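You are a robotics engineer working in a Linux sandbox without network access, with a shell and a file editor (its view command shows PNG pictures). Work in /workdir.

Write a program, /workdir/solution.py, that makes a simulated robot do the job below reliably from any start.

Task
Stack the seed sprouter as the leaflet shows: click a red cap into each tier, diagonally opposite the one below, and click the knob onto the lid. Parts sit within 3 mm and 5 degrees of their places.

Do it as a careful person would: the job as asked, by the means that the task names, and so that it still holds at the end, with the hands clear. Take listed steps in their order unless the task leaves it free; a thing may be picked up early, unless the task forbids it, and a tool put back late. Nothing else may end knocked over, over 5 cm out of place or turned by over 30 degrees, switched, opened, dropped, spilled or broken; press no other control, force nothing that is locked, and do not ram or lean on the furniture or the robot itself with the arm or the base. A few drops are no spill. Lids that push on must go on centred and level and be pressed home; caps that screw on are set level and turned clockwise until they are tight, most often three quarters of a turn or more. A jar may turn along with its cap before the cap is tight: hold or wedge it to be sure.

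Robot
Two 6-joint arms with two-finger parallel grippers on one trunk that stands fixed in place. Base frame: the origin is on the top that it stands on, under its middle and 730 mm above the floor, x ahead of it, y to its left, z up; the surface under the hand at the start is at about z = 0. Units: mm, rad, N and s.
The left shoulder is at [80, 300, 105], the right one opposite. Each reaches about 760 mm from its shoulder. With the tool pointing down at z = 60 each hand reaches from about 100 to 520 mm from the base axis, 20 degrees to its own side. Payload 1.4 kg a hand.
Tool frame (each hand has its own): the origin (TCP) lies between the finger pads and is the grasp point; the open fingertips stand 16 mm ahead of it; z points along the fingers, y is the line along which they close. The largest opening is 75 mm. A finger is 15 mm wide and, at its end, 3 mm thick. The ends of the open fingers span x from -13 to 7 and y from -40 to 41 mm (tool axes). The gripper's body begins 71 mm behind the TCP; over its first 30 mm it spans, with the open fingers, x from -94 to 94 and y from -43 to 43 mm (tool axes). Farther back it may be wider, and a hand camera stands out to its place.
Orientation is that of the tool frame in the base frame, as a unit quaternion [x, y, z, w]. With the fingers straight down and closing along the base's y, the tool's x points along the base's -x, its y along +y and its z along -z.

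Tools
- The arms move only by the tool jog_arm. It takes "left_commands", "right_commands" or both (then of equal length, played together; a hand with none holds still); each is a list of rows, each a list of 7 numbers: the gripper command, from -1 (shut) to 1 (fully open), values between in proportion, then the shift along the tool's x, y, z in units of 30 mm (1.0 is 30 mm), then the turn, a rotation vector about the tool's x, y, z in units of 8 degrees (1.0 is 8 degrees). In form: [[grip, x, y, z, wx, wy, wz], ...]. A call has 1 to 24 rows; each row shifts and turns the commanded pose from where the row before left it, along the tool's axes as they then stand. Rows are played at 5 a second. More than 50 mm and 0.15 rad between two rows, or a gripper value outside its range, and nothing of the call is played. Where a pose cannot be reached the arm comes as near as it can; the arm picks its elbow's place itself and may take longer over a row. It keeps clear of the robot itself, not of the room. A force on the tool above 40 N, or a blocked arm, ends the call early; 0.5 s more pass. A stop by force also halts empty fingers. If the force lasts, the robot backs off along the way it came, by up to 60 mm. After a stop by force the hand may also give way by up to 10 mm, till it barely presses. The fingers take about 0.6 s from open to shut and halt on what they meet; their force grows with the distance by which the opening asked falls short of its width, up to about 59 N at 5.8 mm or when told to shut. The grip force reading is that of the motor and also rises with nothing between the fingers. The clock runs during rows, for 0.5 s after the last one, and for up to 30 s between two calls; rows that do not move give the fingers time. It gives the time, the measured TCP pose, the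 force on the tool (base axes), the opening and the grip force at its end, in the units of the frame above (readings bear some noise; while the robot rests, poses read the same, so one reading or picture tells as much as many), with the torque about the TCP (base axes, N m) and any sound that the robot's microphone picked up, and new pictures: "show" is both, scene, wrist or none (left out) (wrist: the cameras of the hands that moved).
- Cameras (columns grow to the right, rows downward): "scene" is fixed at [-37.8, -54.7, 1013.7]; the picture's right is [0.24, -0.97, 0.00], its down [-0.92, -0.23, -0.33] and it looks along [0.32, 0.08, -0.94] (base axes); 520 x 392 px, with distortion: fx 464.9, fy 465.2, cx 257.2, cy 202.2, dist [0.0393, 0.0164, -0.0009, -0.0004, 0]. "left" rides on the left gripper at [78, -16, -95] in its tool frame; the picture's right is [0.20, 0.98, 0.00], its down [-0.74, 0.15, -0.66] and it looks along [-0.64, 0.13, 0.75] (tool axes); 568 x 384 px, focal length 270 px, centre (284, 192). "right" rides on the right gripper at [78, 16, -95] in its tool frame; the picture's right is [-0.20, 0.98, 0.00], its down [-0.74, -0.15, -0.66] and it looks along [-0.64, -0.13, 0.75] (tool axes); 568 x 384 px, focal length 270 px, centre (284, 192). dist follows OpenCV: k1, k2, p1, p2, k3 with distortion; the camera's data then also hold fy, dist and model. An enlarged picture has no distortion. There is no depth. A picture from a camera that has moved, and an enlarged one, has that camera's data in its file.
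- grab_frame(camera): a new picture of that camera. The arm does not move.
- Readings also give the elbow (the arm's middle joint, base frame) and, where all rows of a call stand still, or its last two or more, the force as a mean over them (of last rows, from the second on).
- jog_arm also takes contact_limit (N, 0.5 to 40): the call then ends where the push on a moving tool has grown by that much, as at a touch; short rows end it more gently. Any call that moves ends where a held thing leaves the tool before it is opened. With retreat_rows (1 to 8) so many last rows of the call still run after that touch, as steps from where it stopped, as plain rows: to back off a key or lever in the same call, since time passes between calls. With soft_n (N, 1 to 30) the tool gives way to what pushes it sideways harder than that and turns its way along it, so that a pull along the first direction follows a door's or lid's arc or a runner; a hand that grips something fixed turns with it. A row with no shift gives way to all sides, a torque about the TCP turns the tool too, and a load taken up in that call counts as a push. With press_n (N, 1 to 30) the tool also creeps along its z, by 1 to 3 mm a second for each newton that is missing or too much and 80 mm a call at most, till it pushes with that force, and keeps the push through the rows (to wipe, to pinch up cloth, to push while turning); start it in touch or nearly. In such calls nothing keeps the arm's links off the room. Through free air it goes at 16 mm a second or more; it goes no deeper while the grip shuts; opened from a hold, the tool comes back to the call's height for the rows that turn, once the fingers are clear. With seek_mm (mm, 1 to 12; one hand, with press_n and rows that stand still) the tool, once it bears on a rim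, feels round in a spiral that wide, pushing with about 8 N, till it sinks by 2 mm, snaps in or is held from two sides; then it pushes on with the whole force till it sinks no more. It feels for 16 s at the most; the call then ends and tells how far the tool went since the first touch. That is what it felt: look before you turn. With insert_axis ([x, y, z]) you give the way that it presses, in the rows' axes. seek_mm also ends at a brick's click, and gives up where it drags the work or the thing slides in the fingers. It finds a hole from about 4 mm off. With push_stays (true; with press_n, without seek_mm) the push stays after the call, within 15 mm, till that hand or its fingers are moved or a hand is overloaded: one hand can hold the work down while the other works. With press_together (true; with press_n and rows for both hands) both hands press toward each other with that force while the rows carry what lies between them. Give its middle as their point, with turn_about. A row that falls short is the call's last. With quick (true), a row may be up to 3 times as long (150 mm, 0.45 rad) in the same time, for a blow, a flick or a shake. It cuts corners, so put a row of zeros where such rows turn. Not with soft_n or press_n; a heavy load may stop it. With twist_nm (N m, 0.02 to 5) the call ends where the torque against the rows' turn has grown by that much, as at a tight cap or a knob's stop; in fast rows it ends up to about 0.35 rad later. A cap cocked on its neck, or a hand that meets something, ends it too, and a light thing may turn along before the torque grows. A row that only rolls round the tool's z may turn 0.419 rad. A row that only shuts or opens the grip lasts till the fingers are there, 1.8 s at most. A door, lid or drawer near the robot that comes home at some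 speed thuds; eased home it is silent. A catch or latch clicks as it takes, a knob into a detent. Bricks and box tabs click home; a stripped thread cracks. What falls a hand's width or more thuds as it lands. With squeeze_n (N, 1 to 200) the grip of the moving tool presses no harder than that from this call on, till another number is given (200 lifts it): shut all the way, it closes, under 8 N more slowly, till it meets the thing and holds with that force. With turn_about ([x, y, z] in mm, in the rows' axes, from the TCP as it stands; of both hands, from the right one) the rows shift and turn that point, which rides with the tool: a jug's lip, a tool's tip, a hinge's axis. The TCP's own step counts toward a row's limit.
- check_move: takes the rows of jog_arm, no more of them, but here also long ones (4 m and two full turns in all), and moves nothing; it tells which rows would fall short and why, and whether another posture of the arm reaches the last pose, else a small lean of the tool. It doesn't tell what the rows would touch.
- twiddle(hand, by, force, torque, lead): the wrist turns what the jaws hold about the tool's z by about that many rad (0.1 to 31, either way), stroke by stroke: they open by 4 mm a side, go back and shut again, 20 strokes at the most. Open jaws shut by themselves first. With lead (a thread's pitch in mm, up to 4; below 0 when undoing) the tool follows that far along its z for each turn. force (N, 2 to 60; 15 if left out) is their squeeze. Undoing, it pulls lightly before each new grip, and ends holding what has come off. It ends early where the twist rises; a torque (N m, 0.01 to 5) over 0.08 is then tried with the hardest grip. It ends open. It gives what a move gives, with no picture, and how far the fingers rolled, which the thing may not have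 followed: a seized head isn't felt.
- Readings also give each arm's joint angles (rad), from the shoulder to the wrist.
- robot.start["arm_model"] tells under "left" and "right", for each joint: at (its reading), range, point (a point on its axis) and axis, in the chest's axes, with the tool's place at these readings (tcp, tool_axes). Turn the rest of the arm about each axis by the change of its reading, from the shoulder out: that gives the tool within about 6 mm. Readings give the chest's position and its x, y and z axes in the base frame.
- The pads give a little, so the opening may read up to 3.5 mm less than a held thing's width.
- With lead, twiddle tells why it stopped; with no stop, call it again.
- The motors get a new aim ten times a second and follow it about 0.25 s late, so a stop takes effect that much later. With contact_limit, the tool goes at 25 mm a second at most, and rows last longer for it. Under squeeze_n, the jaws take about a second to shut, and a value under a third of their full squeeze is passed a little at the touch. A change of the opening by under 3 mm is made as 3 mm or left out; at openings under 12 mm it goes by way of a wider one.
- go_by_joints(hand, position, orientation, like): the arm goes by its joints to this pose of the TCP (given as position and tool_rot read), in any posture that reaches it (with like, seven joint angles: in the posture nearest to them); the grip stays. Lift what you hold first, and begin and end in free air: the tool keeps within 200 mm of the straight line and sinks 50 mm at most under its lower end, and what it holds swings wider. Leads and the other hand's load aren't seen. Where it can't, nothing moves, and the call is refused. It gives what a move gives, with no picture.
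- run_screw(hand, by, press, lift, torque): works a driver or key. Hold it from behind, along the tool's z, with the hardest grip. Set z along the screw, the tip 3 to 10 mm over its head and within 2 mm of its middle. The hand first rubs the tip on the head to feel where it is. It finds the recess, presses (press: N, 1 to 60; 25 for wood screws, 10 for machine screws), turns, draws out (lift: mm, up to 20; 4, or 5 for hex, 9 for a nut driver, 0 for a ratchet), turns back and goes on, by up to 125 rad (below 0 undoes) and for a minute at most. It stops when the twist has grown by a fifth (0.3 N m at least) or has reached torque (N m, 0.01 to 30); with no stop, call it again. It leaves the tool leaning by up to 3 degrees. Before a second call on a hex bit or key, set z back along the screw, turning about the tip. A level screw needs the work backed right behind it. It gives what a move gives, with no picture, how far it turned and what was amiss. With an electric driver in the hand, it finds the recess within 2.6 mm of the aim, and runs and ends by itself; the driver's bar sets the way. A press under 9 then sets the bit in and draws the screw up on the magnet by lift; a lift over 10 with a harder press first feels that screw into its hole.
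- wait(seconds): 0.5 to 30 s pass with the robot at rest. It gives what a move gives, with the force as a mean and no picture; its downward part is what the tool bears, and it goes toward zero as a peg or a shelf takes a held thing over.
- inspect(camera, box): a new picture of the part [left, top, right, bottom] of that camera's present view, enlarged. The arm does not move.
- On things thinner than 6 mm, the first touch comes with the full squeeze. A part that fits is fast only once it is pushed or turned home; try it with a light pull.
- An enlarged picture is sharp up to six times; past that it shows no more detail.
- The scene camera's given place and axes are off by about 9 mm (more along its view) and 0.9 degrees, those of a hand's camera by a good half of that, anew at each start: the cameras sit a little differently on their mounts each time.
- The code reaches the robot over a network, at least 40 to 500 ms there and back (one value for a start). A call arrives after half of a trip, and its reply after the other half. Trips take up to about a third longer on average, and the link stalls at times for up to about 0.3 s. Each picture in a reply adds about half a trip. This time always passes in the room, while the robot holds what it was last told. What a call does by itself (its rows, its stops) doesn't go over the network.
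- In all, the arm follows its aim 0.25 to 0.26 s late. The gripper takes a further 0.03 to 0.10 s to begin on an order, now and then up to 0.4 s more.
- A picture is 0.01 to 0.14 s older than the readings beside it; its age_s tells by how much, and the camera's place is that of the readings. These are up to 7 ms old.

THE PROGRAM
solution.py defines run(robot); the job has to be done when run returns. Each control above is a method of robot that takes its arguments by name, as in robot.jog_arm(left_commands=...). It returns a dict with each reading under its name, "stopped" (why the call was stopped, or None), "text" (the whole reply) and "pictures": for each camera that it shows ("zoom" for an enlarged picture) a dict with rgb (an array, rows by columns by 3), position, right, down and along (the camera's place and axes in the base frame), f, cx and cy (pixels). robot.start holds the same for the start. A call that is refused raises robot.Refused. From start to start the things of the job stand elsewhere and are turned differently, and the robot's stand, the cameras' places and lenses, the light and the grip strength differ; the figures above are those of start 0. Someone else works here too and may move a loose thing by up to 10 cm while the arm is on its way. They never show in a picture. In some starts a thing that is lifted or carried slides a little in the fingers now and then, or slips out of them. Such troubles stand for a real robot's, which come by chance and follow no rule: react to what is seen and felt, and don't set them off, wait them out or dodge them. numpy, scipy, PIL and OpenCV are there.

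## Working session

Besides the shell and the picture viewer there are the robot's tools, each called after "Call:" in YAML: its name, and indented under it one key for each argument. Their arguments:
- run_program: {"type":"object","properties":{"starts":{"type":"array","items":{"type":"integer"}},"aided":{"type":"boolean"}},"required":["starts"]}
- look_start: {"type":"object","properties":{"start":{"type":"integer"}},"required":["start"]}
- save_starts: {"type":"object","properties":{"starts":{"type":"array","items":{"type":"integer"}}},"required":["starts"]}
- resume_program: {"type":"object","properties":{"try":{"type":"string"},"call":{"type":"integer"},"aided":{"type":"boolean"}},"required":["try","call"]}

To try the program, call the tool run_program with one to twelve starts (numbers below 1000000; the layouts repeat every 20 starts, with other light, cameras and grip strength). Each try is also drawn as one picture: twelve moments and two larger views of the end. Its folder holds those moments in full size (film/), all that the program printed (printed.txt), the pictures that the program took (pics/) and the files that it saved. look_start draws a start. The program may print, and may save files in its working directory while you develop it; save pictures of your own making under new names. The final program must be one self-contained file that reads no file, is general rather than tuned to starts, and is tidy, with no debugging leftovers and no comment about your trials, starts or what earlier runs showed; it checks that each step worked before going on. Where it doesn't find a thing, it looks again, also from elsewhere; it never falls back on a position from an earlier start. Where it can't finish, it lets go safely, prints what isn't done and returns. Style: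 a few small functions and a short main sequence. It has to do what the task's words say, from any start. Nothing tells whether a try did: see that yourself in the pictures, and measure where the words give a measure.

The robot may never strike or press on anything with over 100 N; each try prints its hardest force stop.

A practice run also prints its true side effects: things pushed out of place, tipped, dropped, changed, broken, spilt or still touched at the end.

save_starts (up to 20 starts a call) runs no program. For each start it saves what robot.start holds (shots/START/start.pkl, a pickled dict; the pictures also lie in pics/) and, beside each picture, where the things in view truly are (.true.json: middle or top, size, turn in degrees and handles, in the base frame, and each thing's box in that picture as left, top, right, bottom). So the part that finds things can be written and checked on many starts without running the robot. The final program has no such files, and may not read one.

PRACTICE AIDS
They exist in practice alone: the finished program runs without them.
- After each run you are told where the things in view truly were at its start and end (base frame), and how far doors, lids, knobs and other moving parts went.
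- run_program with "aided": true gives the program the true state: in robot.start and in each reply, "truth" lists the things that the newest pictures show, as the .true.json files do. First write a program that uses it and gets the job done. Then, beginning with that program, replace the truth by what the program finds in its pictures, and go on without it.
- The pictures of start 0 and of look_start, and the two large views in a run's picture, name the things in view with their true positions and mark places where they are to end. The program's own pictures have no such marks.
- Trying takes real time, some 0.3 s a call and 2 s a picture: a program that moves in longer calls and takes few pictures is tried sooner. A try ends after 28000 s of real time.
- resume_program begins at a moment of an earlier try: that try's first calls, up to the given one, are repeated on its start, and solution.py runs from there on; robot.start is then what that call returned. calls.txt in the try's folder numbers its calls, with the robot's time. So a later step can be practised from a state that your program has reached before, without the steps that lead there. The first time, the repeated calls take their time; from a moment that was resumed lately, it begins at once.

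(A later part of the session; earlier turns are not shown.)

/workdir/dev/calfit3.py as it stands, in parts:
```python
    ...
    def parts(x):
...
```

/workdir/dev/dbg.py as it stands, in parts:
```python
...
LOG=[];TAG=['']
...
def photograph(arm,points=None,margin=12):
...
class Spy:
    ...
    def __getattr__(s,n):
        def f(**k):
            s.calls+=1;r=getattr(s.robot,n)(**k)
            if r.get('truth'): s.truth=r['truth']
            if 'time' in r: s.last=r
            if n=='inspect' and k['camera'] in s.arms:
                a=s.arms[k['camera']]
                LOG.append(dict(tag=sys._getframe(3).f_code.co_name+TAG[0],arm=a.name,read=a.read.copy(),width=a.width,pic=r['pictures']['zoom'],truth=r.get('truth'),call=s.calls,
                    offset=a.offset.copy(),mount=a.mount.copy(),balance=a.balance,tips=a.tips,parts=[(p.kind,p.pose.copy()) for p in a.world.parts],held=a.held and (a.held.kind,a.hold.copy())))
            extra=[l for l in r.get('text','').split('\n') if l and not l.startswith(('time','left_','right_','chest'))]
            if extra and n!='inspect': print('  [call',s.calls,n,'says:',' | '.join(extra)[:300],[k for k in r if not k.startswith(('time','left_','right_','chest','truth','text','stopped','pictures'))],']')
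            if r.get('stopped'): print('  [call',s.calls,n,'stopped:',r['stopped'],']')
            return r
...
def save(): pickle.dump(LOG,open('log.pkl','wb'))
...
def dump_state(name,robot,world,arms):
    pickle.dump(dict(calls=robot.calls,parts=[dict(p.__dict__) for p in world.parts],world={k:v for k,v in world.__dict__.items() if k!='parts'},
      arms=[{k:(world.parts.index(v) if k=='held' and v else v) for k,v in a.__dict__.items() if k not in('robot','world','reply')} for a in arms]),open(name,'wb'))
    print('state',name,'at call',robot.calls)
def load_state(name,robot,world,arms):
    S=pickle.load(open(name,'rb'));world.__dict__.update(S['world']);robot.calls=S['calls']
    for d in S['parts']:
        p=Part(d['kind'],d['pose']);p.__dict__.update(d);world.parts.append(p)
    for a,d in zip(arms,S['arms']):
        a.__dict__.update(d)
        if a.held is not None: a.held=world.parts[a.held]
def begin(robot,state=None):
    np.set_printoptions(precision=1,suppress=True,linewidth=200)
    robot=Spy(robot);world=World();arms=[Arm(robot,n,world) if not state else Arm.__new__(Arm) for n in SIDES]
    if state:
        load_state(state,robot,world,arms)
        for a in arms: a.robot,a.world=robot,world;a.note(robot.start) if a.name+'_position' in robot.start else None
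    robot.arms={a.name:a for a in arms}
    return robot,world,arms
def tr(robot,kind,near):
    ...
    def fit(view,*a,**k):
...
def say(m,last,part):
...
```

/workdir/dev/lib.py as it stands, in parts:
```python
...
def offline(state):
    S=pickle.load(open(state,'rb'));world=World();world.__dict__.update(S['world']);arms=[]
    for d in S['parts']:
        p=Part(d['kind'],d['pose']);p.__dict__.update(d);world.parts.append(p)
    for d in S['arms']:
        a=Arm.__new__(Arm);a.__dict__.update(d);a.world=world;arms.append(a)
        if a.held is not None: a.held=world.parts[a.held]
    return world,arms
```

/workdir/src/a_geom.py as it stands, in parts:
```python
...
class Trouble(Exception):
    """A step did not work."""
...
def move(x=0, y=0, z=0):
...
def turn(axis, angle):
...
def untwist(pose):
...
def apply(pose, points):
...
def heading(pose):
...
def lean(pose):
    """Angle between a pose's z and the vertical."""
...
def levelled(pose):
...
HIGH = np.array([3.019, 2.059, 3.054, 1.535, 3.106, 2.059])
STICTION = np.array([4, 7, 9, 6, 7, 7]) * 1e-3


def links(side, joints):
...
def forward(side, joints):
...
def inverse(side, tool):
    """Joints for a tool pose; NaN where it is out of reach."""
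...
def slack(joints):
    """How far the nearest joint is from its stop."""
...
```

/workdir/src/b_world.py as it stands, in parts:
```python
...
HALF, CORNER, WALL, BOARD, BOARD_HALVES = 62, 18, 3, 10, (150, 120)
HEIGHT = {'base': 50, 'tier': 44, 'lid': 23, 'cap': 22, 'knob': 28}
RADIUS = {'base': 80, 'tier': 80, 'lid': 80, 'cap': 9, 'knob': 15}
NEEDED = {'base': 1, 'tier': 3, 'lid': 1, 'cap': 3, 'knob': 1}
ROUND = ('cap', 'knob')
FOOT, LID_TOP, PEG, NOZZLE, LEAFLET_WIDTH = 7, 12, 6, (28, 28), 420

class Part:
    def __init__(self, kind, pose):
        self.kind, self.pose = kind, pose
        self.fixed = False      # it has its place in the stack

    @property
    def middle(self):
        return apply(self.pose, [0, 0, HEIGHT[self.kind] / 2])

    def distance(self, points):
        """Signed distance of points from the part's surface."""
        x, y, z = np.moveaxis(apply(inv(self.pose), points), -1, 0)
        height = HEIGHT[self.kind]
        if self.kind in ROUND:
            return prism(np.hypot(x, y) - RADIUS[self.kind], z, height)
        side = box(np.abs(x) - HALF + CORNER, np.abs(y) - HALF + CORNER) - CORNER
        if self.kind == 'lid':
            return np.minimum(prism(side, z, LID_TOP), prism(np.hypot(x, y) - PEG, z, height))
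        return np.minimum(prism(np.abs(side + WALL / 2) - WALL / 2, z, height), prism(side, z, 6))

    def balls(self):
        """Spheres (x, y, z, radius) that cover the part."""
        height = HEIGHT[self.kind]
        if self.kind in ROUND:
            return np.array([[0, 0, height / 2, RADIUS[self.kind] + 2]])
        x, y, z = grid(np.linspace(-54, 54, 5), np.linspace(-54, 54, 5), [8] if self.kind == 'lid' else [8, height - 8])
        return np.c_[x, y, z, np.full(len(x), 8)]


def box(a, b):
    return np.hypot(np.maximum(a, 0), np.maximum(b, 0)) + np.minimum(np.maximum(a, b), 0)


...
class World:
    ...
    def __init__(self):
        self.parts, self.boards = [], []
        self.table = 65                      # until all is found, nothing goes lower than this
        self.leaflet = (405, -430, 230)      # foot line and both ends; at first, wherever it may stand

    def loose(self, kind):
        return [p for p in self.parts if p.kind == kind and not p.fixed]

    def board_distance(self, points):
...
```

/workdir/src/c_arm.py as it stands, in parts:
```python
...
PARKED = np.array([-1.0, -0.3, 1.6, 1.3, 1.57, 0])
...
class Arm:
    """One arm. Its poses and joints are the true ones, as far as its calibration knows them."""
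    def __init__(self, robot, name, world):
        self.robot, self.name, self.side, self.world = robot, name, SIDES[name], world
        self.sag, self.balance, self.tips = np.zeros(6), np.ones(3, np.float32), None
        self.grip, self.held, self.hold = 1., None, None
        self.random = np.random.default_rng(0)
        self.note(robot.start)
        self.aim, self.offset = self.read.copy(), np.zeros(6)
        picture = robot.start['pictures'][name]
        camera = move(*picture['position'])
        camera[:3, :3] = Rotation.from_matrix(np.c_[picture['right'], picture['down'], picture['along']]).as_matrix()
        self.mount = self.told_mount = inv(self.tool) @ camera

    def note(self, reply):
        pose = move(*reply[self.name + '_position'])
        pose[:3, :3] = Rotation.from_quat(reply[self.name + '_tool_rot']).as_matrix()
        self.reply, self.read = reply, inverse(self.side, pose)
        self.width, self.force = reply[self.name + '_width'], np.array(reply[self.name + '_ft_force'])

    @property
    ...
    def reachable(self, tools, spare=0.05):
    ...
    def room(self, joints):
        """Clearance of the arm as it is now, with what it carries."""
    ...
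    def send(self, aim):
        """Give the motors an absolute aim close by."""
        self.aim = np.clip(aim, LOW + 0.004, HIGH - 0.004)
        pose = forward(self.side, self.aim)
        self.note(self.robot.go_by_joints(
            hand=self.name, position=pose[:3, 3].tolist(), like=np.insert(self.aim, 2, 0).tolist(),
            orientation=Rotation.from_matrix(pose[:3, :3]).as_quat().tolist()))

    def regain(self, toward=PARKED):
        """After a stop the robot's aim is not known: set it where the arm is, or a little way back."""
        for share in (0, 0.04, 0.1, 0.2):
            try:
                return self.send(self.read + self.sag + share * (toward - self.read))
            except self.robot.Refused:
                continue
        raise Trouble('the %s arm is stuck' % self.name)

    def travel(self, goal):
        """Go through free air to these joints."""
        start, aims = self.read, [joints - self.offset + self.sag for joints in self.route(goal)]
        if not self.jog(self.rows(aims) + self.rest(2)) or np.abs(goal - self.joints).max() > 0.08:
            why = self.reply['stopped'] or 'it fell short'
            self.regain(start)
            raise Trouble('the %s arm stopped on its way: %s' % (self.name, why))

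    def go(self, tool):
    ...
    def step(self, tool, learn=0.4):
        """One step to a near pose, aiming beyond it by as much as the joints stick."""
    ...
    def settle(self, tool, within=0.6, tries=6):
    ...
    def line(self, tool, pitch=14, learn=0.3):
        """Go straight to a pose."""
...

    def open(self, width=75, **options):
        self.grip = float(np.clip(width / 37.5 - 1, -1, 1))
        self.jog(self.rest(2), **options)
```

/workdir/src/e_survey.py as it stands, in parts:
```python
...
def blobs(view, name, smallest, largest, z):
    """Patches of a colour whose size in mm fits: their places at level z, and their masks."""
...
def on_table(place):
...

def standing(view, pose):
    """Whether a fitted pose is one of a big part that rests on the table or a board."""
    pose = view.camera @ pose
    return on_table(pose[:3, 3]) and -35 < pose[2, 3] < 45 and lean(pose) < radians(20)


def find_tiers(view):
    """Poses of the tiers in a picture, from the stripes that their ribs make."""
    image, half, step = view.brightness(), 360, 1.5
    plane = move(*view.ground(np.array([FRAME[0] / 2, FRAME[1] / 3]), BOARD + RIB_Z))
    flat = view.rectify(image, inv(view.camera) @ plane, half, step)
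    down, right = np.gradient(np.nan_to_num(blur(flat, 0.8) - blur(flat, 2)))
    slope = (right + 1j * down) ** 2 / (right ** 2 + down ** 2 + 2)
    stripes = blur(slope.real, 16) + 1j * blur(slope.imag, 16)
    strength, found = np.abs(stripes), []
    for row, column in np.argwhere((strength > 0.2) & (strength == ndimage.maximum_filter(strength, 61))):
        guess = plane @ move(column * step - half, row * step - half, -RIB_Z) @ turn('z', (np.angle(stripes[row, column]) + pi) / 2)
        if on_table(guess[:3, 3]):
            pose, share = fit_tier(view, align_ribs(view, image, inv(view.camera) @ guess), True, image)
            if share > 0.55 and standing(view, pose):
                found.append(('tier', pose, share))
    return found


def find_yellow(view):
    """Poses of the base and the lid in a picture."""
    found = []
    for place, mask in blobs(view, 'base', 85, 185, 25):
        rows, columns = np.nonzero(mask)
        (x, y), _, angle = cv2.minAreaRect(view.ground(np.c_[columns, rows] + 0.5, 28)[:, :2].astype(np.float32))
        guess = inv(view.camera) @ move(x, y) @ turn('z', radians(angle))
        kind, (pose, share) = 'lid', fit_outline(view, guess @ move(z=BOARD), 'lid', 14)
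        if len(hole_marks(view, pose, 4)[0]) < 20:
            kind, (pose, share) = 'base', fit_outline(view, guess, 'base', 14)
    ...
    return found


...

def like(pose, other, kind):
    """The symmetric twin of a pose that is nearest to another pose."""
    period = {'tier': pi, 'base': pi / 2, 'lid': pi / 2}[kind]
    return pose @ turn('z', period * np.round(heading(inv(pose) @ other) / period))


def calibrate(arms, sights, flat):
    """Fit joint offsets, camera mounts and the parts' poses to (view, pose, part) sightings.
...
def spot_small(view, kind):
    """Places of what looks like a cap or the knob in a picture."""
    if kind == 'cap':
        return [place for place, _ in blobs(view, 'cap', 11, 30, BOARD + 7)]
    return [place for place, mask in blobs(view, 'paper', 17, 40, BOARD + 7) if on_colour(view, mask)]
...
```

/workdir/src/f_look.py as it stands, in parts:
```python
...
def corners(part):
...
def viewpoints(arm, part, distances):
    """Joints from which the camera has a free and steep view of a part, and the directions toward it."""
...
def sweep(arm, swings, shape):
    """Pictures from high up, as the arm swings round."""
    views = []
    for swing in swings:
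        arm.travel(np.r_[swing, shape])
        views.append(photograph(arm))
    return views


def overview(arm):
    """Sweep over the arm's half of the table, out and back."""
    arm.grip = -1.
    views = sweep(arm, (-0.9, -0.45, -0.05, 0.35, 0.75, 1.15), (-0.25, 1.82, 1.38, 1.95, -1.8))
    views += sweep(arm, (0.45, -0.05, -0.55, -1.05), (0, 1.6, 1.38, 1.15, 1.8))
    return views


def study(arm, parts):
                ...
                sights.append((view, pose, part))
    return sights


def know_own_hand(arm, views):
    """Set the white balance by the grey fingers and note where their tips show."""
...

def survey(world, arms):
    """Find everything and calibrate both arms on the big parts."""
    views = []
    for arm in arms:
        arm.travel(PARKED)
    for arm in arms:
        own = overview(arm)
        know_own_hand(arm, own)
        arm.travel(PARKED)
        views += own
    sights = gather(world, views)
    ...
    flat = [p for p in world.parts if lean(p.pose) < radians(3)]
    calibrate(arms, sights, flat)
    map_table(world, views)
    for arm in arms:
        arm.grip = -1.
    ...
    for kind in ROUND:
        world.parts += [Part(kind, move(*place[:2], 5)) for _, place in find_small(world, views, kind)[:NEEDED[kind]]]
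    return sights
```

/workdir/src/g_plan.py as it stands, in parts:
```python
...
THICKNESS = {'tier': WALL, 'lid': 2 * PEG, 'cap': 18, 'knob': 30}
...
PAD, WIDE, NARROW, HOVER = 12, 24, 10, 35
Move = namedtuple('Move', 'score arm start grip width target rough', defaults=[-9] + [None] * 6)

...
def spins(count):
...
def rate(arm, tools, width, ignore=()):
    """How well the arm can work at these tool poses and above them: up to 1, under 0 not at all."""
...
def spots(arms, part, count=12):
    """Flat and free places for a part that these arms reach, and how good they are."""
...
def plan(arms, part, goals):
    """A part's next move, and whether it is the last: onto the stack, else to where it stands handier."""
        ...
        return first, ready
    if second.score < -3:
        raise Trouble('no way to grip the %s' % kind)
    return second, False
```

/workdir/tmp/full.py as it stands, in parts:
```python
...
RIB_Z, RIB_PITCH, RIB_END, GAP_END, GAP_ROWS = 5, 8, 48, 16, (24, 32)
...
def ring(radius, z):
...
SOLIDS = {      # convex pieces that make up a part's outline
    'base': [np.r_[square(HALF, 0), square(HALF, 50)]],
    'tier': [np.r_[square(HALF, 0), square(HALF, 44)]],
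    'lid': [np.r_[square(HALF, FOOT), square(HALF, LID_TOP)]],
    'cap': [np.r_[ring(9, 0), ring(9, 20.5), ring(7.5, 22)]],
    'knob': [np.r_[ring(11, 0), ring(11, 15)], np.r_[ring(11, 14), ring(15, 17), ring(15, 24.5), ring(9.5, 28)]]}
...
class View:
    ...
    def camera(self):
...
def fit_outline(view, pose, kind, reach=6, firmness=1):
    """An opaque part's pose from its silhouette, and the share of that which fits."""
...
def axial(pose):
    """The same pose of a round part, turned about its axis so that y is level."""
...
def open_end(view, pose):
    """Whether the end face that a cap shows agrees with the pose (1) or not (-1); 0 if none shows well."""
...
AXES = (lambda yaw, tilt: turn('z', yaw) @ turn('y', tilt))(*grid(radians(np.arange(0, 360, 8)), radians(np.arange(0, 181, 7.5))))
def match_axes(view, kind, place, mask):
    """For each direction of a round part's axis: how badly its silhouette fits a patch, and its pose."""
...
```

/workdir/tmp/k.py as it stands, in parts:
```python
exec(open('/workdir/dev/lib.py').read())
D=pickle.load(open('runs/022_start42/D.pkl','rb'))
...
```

```bash
cd /workdir && cat dev/e10.py | head -50 && cat runs/017_start42/printed.txt | cut -c1-200 | tail -20
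```

```text
def meas(arm,part,guess,reach,tag=''):
    TAG[0]='_'+tag
    view=photograph(arm,apply(guess,np.concatenate(SOLIDS[part.kind])),15)
    pose,share=fit(view,part,inv(view.camera)@guess,reach)
    return view.camera@pose,share
def lookat(arm,part):
    J=viewpoints(arm,part,(150,180) if part.kind in ROUND else (220,260))[0]
    arm.travel(J[np.abs(J-arm.joints).sum(1).argmin()])
    P,s=meas(arm,part,part.pose,12,'look');print('look',part.kind,u6(inv(part.pose)@P),s);part.pose=P
def best(arm,part,targets):
    G=grips(part);w=SPAN[part.kind]+GAP
    s=rate(arm,part.pose@G,w,[part] if part.kind!='tier' else []);G,s=G[s>0],s[s>0]
    T=(targets[:,None]@G).reshape(-1,4,4)
    S=np.minimum(rate(arm,T,w,[part]).reshape(len(targets),-1),s)-0.3*(pi-lean(T)).reshape(len(targets),-1)
    i,j=np.unravel_index(S.argmax(),S.shape);print('plan',S.max().round(2),'tilt',np.degrees(pi-lean(targets[i]@G[j])).round());return G[j],targets[i]
def pick(arm,part,G,force=25):
    arm.open(SPAN[part.kind]+GAP);arm.go(move(z=HOVER)@part.pose@G)
    P,s=meas(arm,part,part.pose,12 if part.kind=='tier' else 4,'hover');print('hover',u6(inv(part.pose)@P),s);part.pose=P
    arm.line(P@G);arm.settle(P@G);arm.open(0,squeeze_n=force);print('width',arm.width,arm.reply[arm.name+'_gripper_force'])
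    arm.held,arm.hold=part,inv(arm.tool)@P
    arm.line(move(z=HOVER)@P@G)
    P,s=meas(arm,part,arm.tool@arm.hold,4,'held');print('held',u6(inv(arm.tool@arm.hold)@P),s);arm.hold=inv(arm.tool)@P
def run(robot):
    robot,world,arms=begin(robot,'/workdir/runs/015_start42/s0.pkl')
    try:
        a=arms[1];base=world.loose('base')[0];tier=min(world.loose('tier'),key=lambda p:p.pose[1,3])
        a.open(60);lookat(a,base);lookat(a,tier)
        G,T=best(a,tier,levelled(base.pose)@move(z=46)@turn('z',np.arange(4)*pi/2));k=inv(levelled(base.pose))@T
        a.go(move(z=20)@T@G);P,s=meas(a,base,base.pose,6,'empty');print('base from hover',u6(inv(base.pose)@P),s);base.pose=P
        pick(a,tier,G)
        a.go(move(z=20)@P@k@inv(a.hold));a.settle(move(z=20)@P@k@inv(a.hold))
        Q,s=meas(a,base,base.pose,4,'through');print('base through',u6(inv(base.pose)@Q),s)
        Q,s=meas(a,tier,a.tool@a.hold,4,'held');print('held',u6(inv(a.tool@a.hold)@Q),s);a.hold=inv(a.tool)@Q
        dump_state('s1.pkl',robot,world,arms)
        for off in ((0,0),(1.5,0),(0,1.5),(-1.5,0),(0,-1.5),(3,0),(0,3),(-3,0),(0,-3)):
            T=P@k@move(*off)@inv(a.hold)
            a.line(move(z=10)@T);a.settle(move(z=10)@T,0.4);o=[]
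            for z in (7,5,3,1,-1,-3,-5,-7):
                e=a.step(move(z=z)@T,0);o.append(z+e[2])
                if e[2]>4: break
            photograph(a,corners(base))
            print(off,np.array(o),'lateral',(inv(P@k)@a.tool@a.hold)[:2,3],tr(robot,'tier',base.middle),tr(robot,'base',base.middle))
        a.line(move(z=10)@T)
    finally: save()
look base [ 2.9  1.3 -0.7  0.1  0.6 -0.2] 0.8
look tier [-0.7 -0.8 -0.2 -0.6 -0.  -0.1] 0.9942528735632183
plan 0.97 tilt 5.0
base from hover [ 0.2  0.3 -0.4  0.4 -1.1  0.1] 0.7666666666666667
hover [-0.1  0.9 -0.7  0.7 -0.2  0. ] 0.9770114942528736
width 2.7 27.4
held [-0.4  1.1 -0.5  0.4  0.1  0.1] 0.9310344827586207
base through [-0.3 -0.6  0.  -0.2  0.1 -0.1] 0.39166666666666666
held [ 0.1 -0.  -0.3  0.   0.  -0. ] 0.9080459770114943
state s1.pkl at call 176
(0, 0) [ 7.6  3.9  2.9  0.7 -1.6 -3.7 -4.  -4. ] lateral [-0.6  0.9] ([244.0, -26.0, 65.0], 61.0, 0, [43.0, 87.0]) ([245.0, -25.0, 25.0], 151.0, 0, [0.0, 50.0])
(1.5, 0) [ 5.2  5.3  2.1  0.  -0.9 -2.9 -3.7 -3.8] lateral [ 0.4 -0.1] ([244.0, -24.0, 65.0], 61.0, 0, [43.0, 87.0]) ([245.0, -25.0, 25.0], 151.0, 0, [0.0, 50.0])
(0, 1.5) [ 7.1  4.5  4.4  2.1  0.6 -0.9 -3.8 -4. ] lateral [-0.6  1.5] ([243.0, -25.0, 65.0], 61.0, 0, [43.0, 87.0]) ([244.0, -25.0, 25.0], 151.0, 0, [0.0, 50.0])
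(-1.5, 0) [ 9.3  6.9  4.3  2.6 -1.  -1.1 -2.9 -3.3] lateral [-0.8 -0.4] ([243.0, -25.0, 66.0], 61.0, 0, [43.0, 88.0]) ([243.0, -26.0, 25.0], 151.0, 0, [0.0, 50.0])
(0, -1.5) [ 7.8  5.2  3.   2.  -0.6 -1.8 -3.7 -3.8] lateral [ 0.4 -1.2] ([245.0, -25.0, 65.0], 61.0, 0, [43.0, 87.0]) ([244.0, -25.0, 25.0], 151.0, 0, [0.0, 50.0])
(3, 0) [7.1 7.  3.2 3.  3.1] lateral [3.  0.1] ([246.0, -23.0, 72.0], 61.0, 0, [50.0, 94.0]) ([244.0, -25.0, 25.0], 151.0, 0, [0.0, 50.0])
(0, 3) [8.8 4.9 3.2 3.3 3.5] lateral [0.1 3.8] ([242.0, -23.0, 72.0], 61.0, 0, [50.0, 95.0]) ([244.0, -25.0, 25.0], 151.0, 0, [0.0, 50.0])
(-3, 0) [ 6.7  6.8  4.7  1.2  0.6 -1.9 -3.5 -3.5] lateral [-2.1  0.9] ([243.0, -27.0, 65.0], 61.0, 0, [43.0, 88.0]) ([244.0, -26.0, 25.0], 151.0, 0, [0.0, 50.0])
(0, -3) [8.5 4.6 3.1 2.7 2.3 0.5 0.4] lateral [ 0.6 -3.6] ([247.0, -26.0, 71.0], 61.0, 1, [47.0, 94.0]) ([244.0, -26.0, 25.0], 151.0, 0, [0.0, 50.0])
```

```bash
cd /workdir && cp -r src tmp/src_bak1 && python3 - <<'E'
def sub(p,a,b,n=1):
    s=open(p).read();assert s.count(a)>=1,(p,a);open(p,'w').write(s.replace(a,b) if n==0 else s.replace(a,b,n))
# ---- world
p='src/b_world.py'
sub(p,"""        self.fixed = False      # it has its place in the stack
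""","""        self.known = False      # it has been measured from close by and not been disturbed since
""")
sub(p,"""        self.parts, self.boards = [], []
""","""        self.arms, self.parts, self.stack, self.boards = [], [], [], []
""")
sub(p,"""        return [p for p in self.parts if p.kind == kind and not p.fixed]
""","""        return [p for p in self.parts if p.kind == kind and p not in self.stack]

    @property
    def top(self):
        return [p for p in self.stack if p.kind not in ROUND][-1]

    def update(self, part, pose):
        \"\"\"Note a measured pose; the whole stack goes along with a part of it.\"\"\"
        part.known = True
        if part not in self.stack:
            part.pose = pose
            return
        change = levelled(like(pose, part.pose, part.kind)) @ inv(part.pose)
        for other in self.stack:
            other.pose = change @ other.pose

    def landing(self, eye, place):
        \"\"\"Where a small thing that shows at this place lies: there, or on a big part in the line of sight.\"\"\"
        for part in sorted((p for p in self.parts if p.kind not in ROUND), key=lambda p: -p.pose[2, 3]):
            point = eye + (place - eye) * (part.pose[2, 3] + 16 - eye[2]) / (place[2] - eye[2])
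            if np.abs(apply(inv(part.pose), point)[:2]).max() < HALF - 6:
                return point
        return place
""")
sub(p,"""def box(a, b):""",'''def like(pose, other, kind):
    """The symmetric twin of a pose that is nearest to another pose."""
    period = {'tier': pi, 'base': pi / 2, 'lid': pi / 2}[kind]
    return pose @ turn('z', period * np.round(heading(inv(pose) @ other) / period))


def box(a, b):''')
p='src/e_survey.py'
sub(p,'''def like(pose, other, kind):
    """The symmetric twin of a pose that is nearest to another pose."""
    period = {'tier': pi, 'base': pi / 2, 'lid': pi / 2}[kind]
    return pose @ turn('z', period * np.round(heading(inv(pose) @ other) / period))


''','')
sub(p,'''def standing(view, pose):
    """Whether a fitted pose is one of a big part that rests on the table or a board."""
    pose = view.camera @ pose
    return on_table(pose[:3, 3]) and -35 < pose[2, 3] < 45 and lean(pose) < radians(20)''','''def standing(view, pose, level):
    """Whether a fitted pose is one of a big part that stands at about this level."""
    pose = view.camera @ pose
    return on_table(pose[:3, 3]) and abs(pose[2, 3] - level) < 40 and lean(pose) < radians(20)''')
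sub(p,"def find_tiers(view):","def find_tiers(view, level=BOARD):")
sub(p,"FRAME[1] / 3]), BOARD + RIB_Z))","FRAME[1] / 3]), level + RIB_Z))")
sub(p,"standing(view, pose):\n","standing(view, pose, level):\n",0)
sub(p,"def find_yellow(view):","def find_yellow(view, level=BOARD):")
sub(p,"85, 185, 25)","85, 185, level + 15)")
sub(p,"+ 0.5, 28)[:, :2]","+ 0.5, level + 18)[:, :2]")
sub(p,"guess @ move(z=BOARD), 'lid'","guess @ move(z=level), 'lid'")
sub(p,"blobs(view, 'cap', 11, 30, BOARD + 7)","blobs(view, 'cap', 11, 34, BOARD + 7)")
# ---- arm
p='src/a_geom.py'
sub(p,"STICTION = np.array([4, 7, 9, 6, 7, 7]) * 1e-3\n","STICTION = np.array([4, 7, 9, 6, 7, 7]) * 1e-3\nSTIFFNESS = np.array([80, 80, 80, 10, 10, 10]) * 1e3\n")
p='src/c_arm.py'
sub(p,"self.grip, self.held, self.hold = 1., None, None","self.grip, self.held, self.hold, self.snaps = 1., None, None, 0")
sub(p,"""        self.width, self.force = reply[self.name + '_width'], np.array(reply[self.name + '_ft_force'])
""","""        self.width = reply[self.name + '_width']
        self.snaps += 'snap' in str(reply.get('heard'))
""")
sub(p,"""        self.note(self.robot.go_by_joints(
            hand=self.name, position=pose[:3, 3].tolist(), like=np.insert(self.aim, 2, 0).tolist(),
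            orientation=Rotation.from_matrix(pose[:3, :3]).as_quat().tolist()))
""","""        try:
            self.note(self.robot.go_by_joints(
                hand=self.name, position=pose[:3, 3].tolist(), like=np.insert(self.aim, 2, 0).tolist(),
                orientation=Rotation.from_matrix(pose[:3, :3]).as_quat().tolist()))
        except self.robot.Refused as refusal:
            raise Trouble('the %s arm cannot move so: %s' % (self.name, refusal))
        if self.reply['stopped']:
            raise Trouble('the %s arm stopped: %s' % (self.name, self.reply['stopped']))
""")
sub(p,"""            except self.robot.Refused:
                continue""","""            except Trouble:
                continue""")
sub(p,"""        \"\"\"Go through free air to these joints.\"\"\"
""","""        \"\"\"Go through free air to these joints; the other arm first makes way.\"\"\"
        for other in self.world.arms:
            if other is not self and goal is not PARKED and np.abs(other.joints - PARKED).max() > 0.15:
                other.travel(PARKED)
""")
sub(p,"""    def open(self""","""    def bear_down(self, tool, force):
        \"\"\"Stay at a pose and push the held part straight down, with the joints as springs.\"\"\"
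        joints = inverse(self.side, tool)
        levers = (forward(self.side, joints + 1e-4 * np.eye(6)) @ self.hold - tool @ self.hold)[:, 2, 3] / 1e-4
        self.send(joints - self.offset + self.sag - force * levers / STIFFNESS)

    def open(self""")
# ---- look
p='src/f_look.py'
sub(p,"""    views = []
    for swing in swings:
        arm.travel(np.r_[swing, shape])
        views.append(photograph(arm))
    return views
""","""    for swing in swings:
        arm.grip = -1.
        arm.travel(np.r_[swing, shape])
        yield photograph(arm)
""")
sub(p,"""    arm.grip = -1.
    views = sweep(arm, (-0.9, -0.45, -0.05, 0.35, 0.75, 1.15), (-0.25, 1.82, 1.38, 1.95, -1.8))
    views += sweep(arm, (0.45, -0.05, -0.55, -1.05), (0, 1.6, 1.38, 1.15, 1.8))
    return views
""","""    yield from sweep(arm, (-0.9, -0.45, -0.05, 0.35, 0.75, 1.15), (-0.25, 1.82, 1.38, 1.95, -1.8))
    yield from sweep(arm, (0.45, -0.05, -0.55, -1.05), (0, 1.6, 1.38, 1.15, 1.8))
""")
sub(p,"own = overview(arm)","own = list(overview(arm))")
sub(p,"""    for arm in arms:
        arm.travel(PARKED)
    for arm in arms:
        own""","""    for arm in arms:
        own""")
sub(p,"""        know_own_hand(arm, own)
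        arm.travel(PARKED)
""","""        know_own_hand(arm, own)
""")
sub(p,"""        calibrate(arms, sights, flat)
        arm.travel(PARKED)
""","""        calibrate(arms, sights, flat)
""")
sub(p,"""def survey(world, arms):
    \"\"\"Find everything and calibrate both arms on the big parts.\"\"\"
    views = []
""","""def survey(world):
    \"\"\"Find everything and calibrate both arms on the big parts.\"\"\"
    arms, views = world.arms, []
""")
sub(p,"""    return sights

""".replace("    return sights\n\n","[:NEEDED[kind]]]\n    return sights\n"),"""[:NEEDED[kind]]]
    for kind, count in NEEDED.items():
        world.parts += [Part(kind, NOWHERE) for _ in range(count - len(world.loose(kind)))]
""")
sub('src/b_world.py',"\n\n\nclass Part:","\nNOWHERE = move(x=-2000)\n\n\nclass Part:")
E
cat > src/h_find.py <<'E'


# ---------------------------------------------------------------- keeping track of the parts

def measure(arm, part, guess, reach=4):
    """The pose of a part that shows from here about where it is expected, or None."""
    view = photograph(arm, apply(guess, np.concatenate(SOLIDS[part.kind])), reach + 8)
    pose, share = fit(view, part, inv(view.camera) @ guess, reach)
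    wrong_end = part.kind == 'cap' and part is not arm.held and open_end(view, pose) < 0
    return view.camera @ pose if share > (0.35 if part.kind == 'tier' else 0.6) and not wrong_end else None


def confirm(arm, part, reach):
    """Measure a part from where the hand is."""
    pose = measure(arm, part, part.pose, reach)
    if pose is None:
        part.known = False
        raise Trouble('the %s is not where it was' % part.kind)
    arm.world.update(part, pose)


def visit(arm, part, distances, count, liking=lambda: np.zeros(3)):
    """Take the camera to up to count viewpoints of a part, each from another side."""
    earlier = []
    for _ in range(count):
        joints, rays = viewpoints(arm, part, distances)
        if not len(joints):
            return
        cost = np.abs(joints - arm.joints).sum(1) + sum(40 * np.maximum(rays @ ray - 0.8, 0) for ray in earlier)
        best = (cost - 15 * np.minimum(np.abs(rays @ liking()), 0.65)).argmin()
        arm.grip = -1.
        arm.travel(joints[best])
        earlier.append(rays[best])
        yield len(earlier)


def unclaimed(view, part, place):
    """Whether no other known part accounts for something that shows at this place."""
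    eye = view.camera[:3, 3]
    ray = (place - eye) / norm(place - eye)
    others = [p for p in view.arm.world.parts if p is not part and p.kind == part.kind and (p.known or p.kind in ROUND)]
    if part.kind in ROUND:
        return all(norm(np.cross(p.middle - eye, ray)) > (12 if p.known else 5) for p in others)
    return all(norm((p.pose[:3, 3] - place) * [1, 1, 4]) > 80 for p in others)


def examine_round(arm, part):
    """Find out how a cap or the knob lies, from two sides or more."""
    kind, costs, axis, sure = part.kind, 0, np.zeros(3), part.kind == 'knob'
    for number in visit(arm, part, (150, 180, 220), 5, lambda: axis * (not sure)):
        view = photograph(arm, corners(part), 25)
        patches = [p for p in blobs(view, kind, RADIUS[kind], 3 * RADIUS[kind], part.middle[2]) if unclaimed(view, part, p[0])]
        cost, poses = match_axes(view, kind, *min(patches, key=lambda p: norm(p[0] - part.middle))) if patches else ([1], 0)
        if np.min(cost) > 0.06:
            if number > 1 and not axis.any():
                break
            continue
        pose, share = fit_outline(view, inv(view.camera) @ poses[(costs + cost).argmin()], kind, 2)
        end, placed = open_end(view, pose) if kind == 'cap' else 0, view.camera @ pose
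        costs, sure = costs + cost + (end * AXES[:, :3, 2] @ placed[:3, 2] < 0), sure or end != 0
        part.pose = axial(placed @ move(z=HEIGHT[kind]) @ turn('y', pi) if end < 0 else placed)
        if sure and share > 0.75 and abs(axis @ placed[:3, 2]) > 0.95:
            return part.pose
        axis = placed[:3, 2]
    return None


def examine(world, part):
    """Measure a part from close by, with the nearer arm if it can."""
    for arm in sorted(world.arms, key=lambda arm: reach(arm, part.middle)):
        if not len(viewpoints(arm, part, (220,))[0]):
            continue
        poses = [examine_round(arm, part)] if part.kind in ROUND else (
            measure(arm, part, part.pose, 12) for _ in visit(arm, part, (220, 260, 310), 2))
        pose = next((pose for pose in poses if pose is not None), None)
        if pose is not None:
            world.update(part, pose)
        break
    return part.known


def candidates(view, part, level):
    """Rough poses of what could be the part in a picture."""
    if part.kind in ROUND:
        places = [view.arm.world.landing(view.camera[:3, 3], place) for place in spot_small(view, part.kind)]
        return [move(*place) @ move(z=-HEIGHT[part.kind] / 2) for place in places if unclaimed(view, part, place)]
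    found = (find_tiers if part.kind == 'tier' else find_yellow)(view, level)
    poses = [view.camera @ pose for kind, pose, _ in found if kind == part.kind]
    return [pose for pose in poses if unclaimed(view, part, pose[:3, 3])]


def searching(world, part):
    """Wide pictures: first of where the part was, then of the whole table."""
    spot = Part('cap', move(*part.pose[:3, 3]))
    arms = sorted(world.arms, key=lambda arm: reach(arm, spot.middle))
    for _ in visit(arms[0], spot, (300, 350), 3):
        yield photograph(arms[0])
    for arm in arms:
        yield from overview(arm)


def locate(world, part):
    """Measure a part where it was last seen; if it is not there, search for it."""
    if examine(world, part):
        return
    last, tried = part.pose, []
    for view in searching(world, part):
        for pose in candidates(view, part, last[2, 3] if part in world.stack[1:] else BOARD):
            if sum(norm(pose[:3, 3] - place) < 15 for place in tried) < 2:
                tried.append(pose[:3, 3])
                world.update(part, pose)
                part.known = False
                if examine(world, part):
                    return
    world.update(part, last)
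    part.known = False
    raise Trouble('a %s is not to be found' % part.kind)
E
cat > src/i_handle.py <<'E'


# ---------------------------------------------------------------- handling

SQUEEZE = {'tier': 30, 'lid': 40, 'cap': 40, 'knob': 40}
ENTRY = {'tier': FOOT, 'lid': FOOT, 'cap': 15, 'knob': 10}      # how far a part sinks into its seat
FEELERS = np.r_[np.zeros((2, 3)), ring(2, 0)[[0, 24, 12, 36]], ring(3.5, 0)[[6, 30, 18, 42]]]


def holding(arm):
    return arm.width > 0.6 * THICKNESS[arm.held.kind]


def check_grip(arm):
    if not holding(arm):
        raise Trouble('the fingers do not hold the %s' % arm.held.kind)


def check_hold(arm):
    """Measure how the part sits in the fingers."""
    check_grip(arm)
    for reach in (3, 6):
        pose = measure(arm, arm.held, arm.tool @ arm.hold, reach)
        if pose is not None:
            arm.hold = inv(arm.tool) @ pose
            return
    raise Trouble('the %s has shifted in the fingers' % arm.held.kind)


def pick(part, how):
    arm, part.pose = how.arm, how.start
    arm.open(how.width)
    arm.go(move(z=HOVER) @ part.pose @ how.grip)
    confirm(arm, part, 4 if part.kind in ROUND else 8)
    if norm(part.middle - apply(how.start, [0, 0, HEIGHT[part.kind] / 2])) > 10 or lean(inv(how.start) @ part.pose) > 0.3:
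        raise Trouble('the %s has moved' % part.kind)
    tool = part.pose @ how.grip
    arm.line(tool)
    arm.settle(tool)
    arm.held, part.known = part, False
    arm.hold = inv(arm.tool) @ part.pose
    arm.hold[1, 3] -= apply(arm.hold @ how.grip, [0, 0, PAD])[1]
    arm.open(0, squeeze_n=SQUEEZE[part.kind])
    check_grip(arm)
    arm.line(move(z=HOVER) @ tool)
    check_grip(arm)


def lower(arm, tool, entry=3):
    """Come straight down to a pose until something bears the hand; gives the height above the pose."""
    arm.line(move(z=entry + 4) @ tool)
    arm.settle(move(z=entry + 4) @ tool, 0.5)
    for z in np.arange(entry + 1.5, -9, -2.5):
        short = arm.step(move(z=z) @ tool, 0)[2]
        if short > 4.5:
            break
    return z + short


def release(arm):
    """Let go where the hand is, and rise."""
    part, tool = arm.held, arm.tool
    arm.step(tool, 0)
    part.pose, arm.held = tool @ arm.hold, None
    arm.open(arm.width + NARROW + 2)
    arm.line(move(z=HOVER) @ tool)


def set_down(arm, tool):
    arm.go(move(z=HOVER) @ tool)
    check_grip(arm)
    lower(arm, tool)
    release(arm)


def seats(world, kind):
    """The poses in which a part sits right on the stack."""
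    top = world.top
    if kind in ROUND:
        return top.pose @ (move(*NOZZLE, RIB_Z) if kind == 'cap' else move(z=LID_TOP + 1)) @ spins(24)
    return top.pose @ move(z=HEIGHT[top.kind] - FOOT) @ (turn('z', [pi]) if kind == top.kind else spins(4))


def seat(arm):
    """Lower the held part into its seat, feeling round if it lands on the edge; gives the seat."""
    world, part = arm.world, arm.held
    for shift in FEELERS:
        check_hold(arm)
        if part.kind in ROUND:
            confirm(arm, world.top, 4)
        goals = seats(world, part.kind)
        tools = move(*shift) @ goals @ inv(arm.hold)
        best = np.abs(tools[:, :3, :3] - arm.tool[:3, :3]).sum((1, 2)).argmin()
        if not arm.reachable(tools[best], 0.01) or lean(inv(arm.tool) @ tools[best]) > 0.35:
            raise Trouble('the %s sits askew in the fingers' % part.kind)
        if lower(arm, tools[best], ENTRY[part.kind]) < ENTRY[part.kind] / 2:
            return goals[best]
        arm.line(move(z=ENTRY[part.kind] + 12) @ tools[best])
    raise Trouble('the %s does not go into its seat' % part.kind)


def click(arm, snaps):
    """Press the held part ever harder until it is heard to snap in."""
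    tool = arm.tool
    for force in range(8, 40, 3):
        arm.bear_down(tool, force)
        if arm.snaps > snaps:
            return arm.step(move(z=-2) @ tool, 0)
    arm.line(move(z=HOVER) @ tool)
    raise Trouble('the %s does not click' % arm.held.kind)


def mount(part, how):
    """Take a part to the stack, put it in its place and see that it sits there."""
    arm, world, snaps = how.arm, how.arm.world, how.arm.snaps
    hover = inv(world.top.pose) @ move(z=HOVER) @ how.target @ how.grip
    if part.kind not in ROUND and norm(part.middle - world.top.middle) > 90:
        arm.open(how.width)
        arm.go(world.top.pose @ hover)
        confirm(arm, world.top, 8)
    pick(part, how)
    arm.go(world.top.pose @ hover)
    goal = seat(arm)
    if part.kind in ROUND:
        click(arm, snaps)
    release(arm)
    if part.kind not in ROUND:
        confirm(arm, part, 4)
        error = inv(goal) @ part.pose
        if norm(error[:2, 3]) > 6 or error[2, 3] > 3 or lean(error) > radians(2):
            raise Trouble('the %s does not sit flat' % part.kind)
    measured, part.pose, part.known = part.pose, goal, True
    world.stack.append(part)
    if part.kind not in ROUND:
        world.update(part, measured)


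def put_aside(arm):
    """Set the held part down on a free spot."""
    part, pose = arm.held, arm.tool @ arm.hold
    part.pose = pose
    if lean(pose) < radians(45):
        pose = levelled(pose)
    pose = move(*-pose[:3, 3]) @ pose
    pose[2, 3] = -apply(pose, np.concatenate(SOLIDS[part.kind]))[:, 2].min()
    places, merits = spots([arm], part)
    tools = move(*places.T)[:, None] @ spins(24) @ pose @ inv(arm.hold)
    scores = np.minimum(rate(arm, tools, arm.width + NARROW, [part]), merits[:, None])
    if not (scores > 0).any():
        raise Trouble('there is no place for the %s' % part.kind)
    set_down(arm, tools.reshape(-1, 4, 4)[scores.argmax()])


def recover(arm):
    """After trouble: get the hand empty and up."""
    arm.regain()
    if arm.held and not holding(arm):
        eye = arm.tool @ arm.hold
        below = arm.world.landing(eye[:3, 3] + [0, 0, 100], eye[:3, 3] * [1, 1, 0] + [0, 0, 16])
        arm.held.pose = move(*below - [0, 0, 11]) @ turn('z', heading(eye))
        arm.held = None
    if arm.room(arm.joints) < 10 and arm.reachable(move(z=HOVER) @ arm.tool):
        arm.line(move(z=HOVER) @ arm.tool)
    if arm.held:
        put_aside(arm)
E
cat > src/j_main.py <<'E'


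# ---------------------------------------------------------------- the job

ORDER = ['tier', 'cap', 'tier', 'cap', 'tier', 'cap', 'lid', 'knob']


def persist(world, step, *arguments):
    """Repeat a step until it reports success."""
    for _ in range(12):
        try:
            if step(world, *arguments):
                return
        except Trouble as trouble:
            print('Trying again, as', trouble)
            for arm in world.arms:
                recover(arm)
    raise Trouble('too many tries')


def take_stock(world):
    """Look closely at every part; the base starts the stack."""
    for part in world.parts:
        examine(world, part)
    base = world.loose('base')[0]
    if not base.known:
        locate(world, base)
    base.pose = levelled(base.pose)
    world.stack.append(base)
    return True


def add(world, kind):
    """One move toward putting a part of this kind on the stack; true once it is there."""
    for part in [world.top] + world.loose(kind):
        if not part.known:
            locate(world, part)
    options = [(*plan(world.arms, part, seats(world, kind)), part) for part in world.loose(kind)]
    how, last, part = max(options, key=lambda option: option[0].score + 0.5 * option[1] - 0.5 * option[0].rough)
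    if how.arm is None:
        raise Trouble('there is no way to grip a %s' % kind)
    if last:
        mount(part, how)
    else:
        pick(part, how)
        set_down(how.arm, how.target @ how.grip)
    return last
E
python3 - <<'E'
import re
p='/workdir/src/g_plan.py';s=open(p).read()
s=s.replace("""    if second.score < -3:
        raise Trouble('no way to grip the %s' % kind)
""","").replace("defaults=[-9] + [None] * 6)","defaults=[-9] + [None] * 5 + [False])")
open(p,'w').write(s.rstrip('\n')+'\n')
p='/workdir/dev/dbg.py';s=open(p).read()
s=s.replace("""world={k:v for k,v in world.__dict__.items() if k!='parts'},""","""stack=[world.parts.index(p) for p in world.stack],world={k:v for k,v in world.__dict__.items() if k not in('parts','arms','stack')},""")
s=s.replace("""    for a,d in zip(arms,S['arms']):
        a.__dict__.update(d)
""","""    world.stack=[world.parts[i] for i in S.get('stack',[])]
    for a,d in zip(arms,S['arms']):
        a.snaps=0;a.__dict__.update(d)
""")
s=s.replace("    robot.arms={a.name:a for a in arms}\n","    robot.arms={a.name:a for a in arms};world.arms=arms\n")
s=s.replace("extra=[l for l in r.get('text','').split('\\n') if l and not l.startswith(('time','left_','right_','chest'))]","extra=[l for l in r.get('text','').split('\\n') if l and not l.startswith(('time','left','right','chest'))]")
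s+='''
def _wrap(name,show):
    f=globals()[name]
    def g(*a,**k):
        r=f(*a,**k);show(r,*a,**k);return r
    globals()[name]=g
_wrap('plan',lambda r,arms,part,goals: say(*r,part) if r[0].arm else print('PLAN none',part.kind,part.middle))
_wrap('lower',lambda r,arm,tool,entry=3: print(f'  [{arm.robot.calls}] lower {arm.held.kind} rest %.1f'%r,(arm.tool[:3,3]-tool[:3,3])[:2],tr(arm.robot,arm.held.kind,(arm.tool@arm.hold)[:3,3])))
_wrap('examine',lambda r,world,part: print(f'  [{world.arms[0].robot.calls} #{len(LOG)-1}] examine',part.kind,r,part.middle,'lean %.0f yaw %.0f'%tuple(np.degrees([lean(part.pose),heading(part.pose)])),tr(world.arms[0].robot,part.kind,part.middle)))
_bear=Arm.bear_down
def bear_down(s,tool,force):
    _bear(s,tool,force);print('    bear',force,'F',np.array(s.reply[s.name+'_ft_force']),'moved',(s.tool@s.hold-tool@s.hold)[:3,3],'turned %.1f'%np.degrees(norm(untwist(inv(tool)@s.tool)[3:])),'clip %.2f'%slack(s.aim))
Arm.bear_down=bear_down
'''
open(p,'w').write(s)
p='/workdir/dev/lib.py';s=open(p).read()
s=s.replace("    return world,arms","    world.arms=arms;world.stack=[world.parts[i] for i in S.get('stack',[])]\n    return world,arms")
open(p,'w').write(s)
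E
cat > dev/main.py <<'E'
def run(robot):
    robot,world,arms=begin(robot,STATE)
    t0=time.process_time()
    try:
        if not STATE: survey(world)
        if not world.stack:
            persist(world,take_stock);dump_state('s0.pkl',robot,world,arms)
        for kind in ORDER[len(world.stack)-1:UPTO]:
            print('=====',kind,len(world.stack))
            persist(world,add,kind);dump_state('s%d.pkl'%(len(world.stack)-1),robot,world,arms)
        for a in arms: a.travel(PARKED)
        print('DONE calls',robot.calls,'cpu %.0f'%(time.process_time()-t0))
    except Trouble as e: print('GAVE UP',e)
    finally: save()
E
cat > dev/go.sh <<'E'
#!/bin/bash
# go.sh [state] [upto]
cd /workdir; S=None; [ -n "$1" ] && [ "$1" != - ] && S="'/workdir/runs/$1'"
echo "STATE=$S;UPTO=${2:-8}" > tmp/cfg.py; dev/mk.sh tmp/cfg.py dev/main.py
E
chmod +x dev/go.sh; dev/go.sh 015_start42/s0.pkl 4; sed -n '/^def survey/,$p' src/f_look.py
```

```text
def survey(world):
    """Find everything and calibrate both arms on the big parts."""
    arms, views = world.arms, []
    for arm in arms:
        own = list(overview(arm))
        know_own_hand(arm, own)
        views += own
    sights = gather(world, views)
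    calibrate(arms, sights, world.loose('base'))
    flat = [p for p in world.parts if lean(p.pose) < radians(3)]
    calibrate(arms, sights, flat)
    map_table(world, views)
    for arm in arms:
        arm.grip = -1.
        sights += study(arm, sorted(flat, key=lambda p: norm(p.pose[:2, 3] - [60, 300 * arm.side]))[:3])
        calibrate(arms, sights, flat)
    map_table(world, views)
    for kind in ROUND:
        world.parts += [Part(kind, move(*place[:2], 5)) for _, place in find_small(world, views, kind)[:NEEDED[kind]]]
    for kind, count in NEEDED.items():
        world.parts += [Part(kind, NOWHERE) for _ in range(count - len(world.loose(kind)))]
```

Call:
resume_program:
  try: "015_start42"
  call: 142
  aided: true

```text
start 42: the program ran to its end; ended at 873 s after 323 calls; force stops 0; side effects: none; picture: runs/023_start42/film.png
truly, at the start (base frame, mm): sprouter base middle [245.0, -25.0, 25.0], turned 151.0 degrees; sprouting tier middle [268.0, 252.0, 32.0], turned -90.0 degrees; sprouting tier middle [422.0, 252.0, 32.0], turned -90.0 degrees; sprouting tier middle [270.0, -266.0, 32.0], turned -90.0 degrees; sprouter lid middle [485.0, -312.0, 22.0], turned -103.0 degrees; siphon cap middle [172.0, 329.0, 9.0], turned 55.0 degrees; siphon cap middle [428.0, 379.0, 19.0], turned -54.0 degrees; siphon cap middle [179.0, -381.0, 9.0], turned 111.0 degrees; sprouter knob middle [327.0, -433.0, 24.0], turned 63.0 degrees; sprouter tray board middle [345.0, 300.0, 5.0], turned -90.0 degrees; sprouter lid board middle [347.0, -314.0, 5.0], turned -90.0 degrees; leaflet middle [610.0, 0.0, 133.0], turned -90.0 degrees
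truly, at the end (base frame, mm): sprouter base middle [244.0, -25.0, 25.0], turned 151.0 degrees; sprouting tier middle [244.0, -26.0, 65.0], turned 151.0 degrees; sprouting tier middle [403.0, 293.0, 32.0], turned -90.0 degrees; sprouting tier middle [244.0, -25.0, 102.0], turned -29.0 degrees; sprouter lid middle [485.0, -312.0, 22.0], turned -103.0 degrees; siphon cap middle [206.0, -37.0, 58.0], turned 66.0 degrees; siphon cap middle [282.0, -14.0, 95.0], turned 137.0 degrees; sprouter knob middle [327.0, -433.0, 24.0], turned 63.0 degrees; sprouter lid board middle [347.0, -314.0, 5.0], turned -90.0 degrees; sprouter tray board middle [345.0, 300.0, 5.0], turned -90.0 degrees
-0.2] ([206.0, -37.0, 59.0], 66.0, 0, [48.0, 70.0])
    bear 8 F [0.3 0.3 7.5] moved [ 0.9  0.8 -0.8] turned 0.3 clip 0.32
    bear 11 F [ 0.  -1.3 11.1] moved [ 1.1  0.7 -1.1] turned 0.3 clip 0.32
    bear 14 F [-0.6  0.5 13. ] moved [ 0.1  0.8 -1.5] turned 0.4 clip 0.32
    bear 17 F [ 0.   0.2 16. ] moved [ 0.9  1.2 -1.7] turned 0.4 clip 0.32
  [call 324 go_by_joints says: heard: snap ['heard'] ]
    bear 20 F [-0.4  0.8 17.8] moved [ 1.5  1.9 -3.1] turned 0.8 clip 0.32
state s2.pkl at call 330
===== tier 3
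PLAN tier right 0.93 last  w 27 from [ 275.2 -266.7   31.6] to [248.5 -29.5  81.8] tilts 9 10
PLAN tier left 0.93 last  w 27 from [406.7 290.9  31. ] to [248.5 -29.5  81.8] tilts 10 10
  [336 #27] confirm tier share 0.95 [ 0.7  3.6 -1.1 -0.1 -0.3  0.1] w 27.0
  [340 #28] confirm tier share 0.97 [ 1.2 -0.7 -0.4  0.2 -0.2 -0.4] w 27.0
  [350 #29] check_hold tier share 0.76 [ 0.3  0.  -0.1  0.5 -0.2 -0.3] w 2.7
  [365] lower tier rest -0.2 [-0.7  0.4] ([244.0, -26.0, 65.0], 151.0, 0, [43.0, 87.0])
  [371 #30] confirm tier share 0.85 [-0.3 -0.2  0.3 -0.2  0.2  0.1] w 14.7
state s3.pkl at call 371
===== cap 4
PLAN cap right 0.56 lean 90 rough w 50.4 from [ 182.6 -380.8   10.5] to [ 245. -475.    9.] tilts 0 -0
PLAN cap left 0.26 lean 5  w 28 from [430.8 376.1  19.2] to [305.  110.    0.8] tilts -37 47
  [377 #31] confirm cap share 1.00 [-1.1 -0.3 -1.   0.3  0.2  0.5] w 28.9
  [404] lower cap rest 0.4 [ 3.1 -2.4] ([302.0, 112.0, 12.0], 145.0, 4, [0.0, 24.0])
  [413 #33] examine cap True [308.  109.9  10. ] lean 1 yaw 24 ([301.0, 111.0, 11.0], 145.0, 0, [0.0, 22.0])
PLAN cap right 0.56 lean 90 rough w 50.4 from [ 182.6 -380.8   10.5] to [ 245. -475.    9.] tilts 0 -0
PLAN cap right 0.92 last  w 42 from [308.  109.9  10. ] to [286.5 -14.5  85.8] tilts -11 -12
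  [420 #34] confirm cap share 0.88 [-0.4  1.5  4.7 -1.5  0.  -0.4] w 41.7
  [434 #35] check_hold cap share 1.18 [ 0.   0.2 -0.5  0.  -0.4 -0. ] w 16.9
  [435 #36] confirm tier share 0.53 [ 0.  -0.2 -0.3  0.5  0.5  0.2] w 16.9
  [452] lower cap rest 1.0 [0.1 0.3] ([281.0, -15.0, 96.0], 137.0, 2, [85.0, 108.0])
    bear 8 F [ 0.7 -0.3  7.2] moved [-1.2 -0.4 -1.3] turned 0.5 clip 0.29
    bear 11 F [-0.1  0.8 11.7] moved [-2.1 -0.2 -1.6] turned 0.6 clip 0.29
    bear 14 F [ 0.3  0.2 12.1] moved [-2.9 -0.6 -2.1] turned 0.8 clip 0.29
  [call 456 go_by_joints says: heard: snap ['heard'] ]
    bear 17 F [ 0.8 -0.4 15.5] moved [-2.4 -1.4 -3.2] turned 0.9 clip 0.29
state s4.pkl at call 462
DONE calls 465 cpu 27
```

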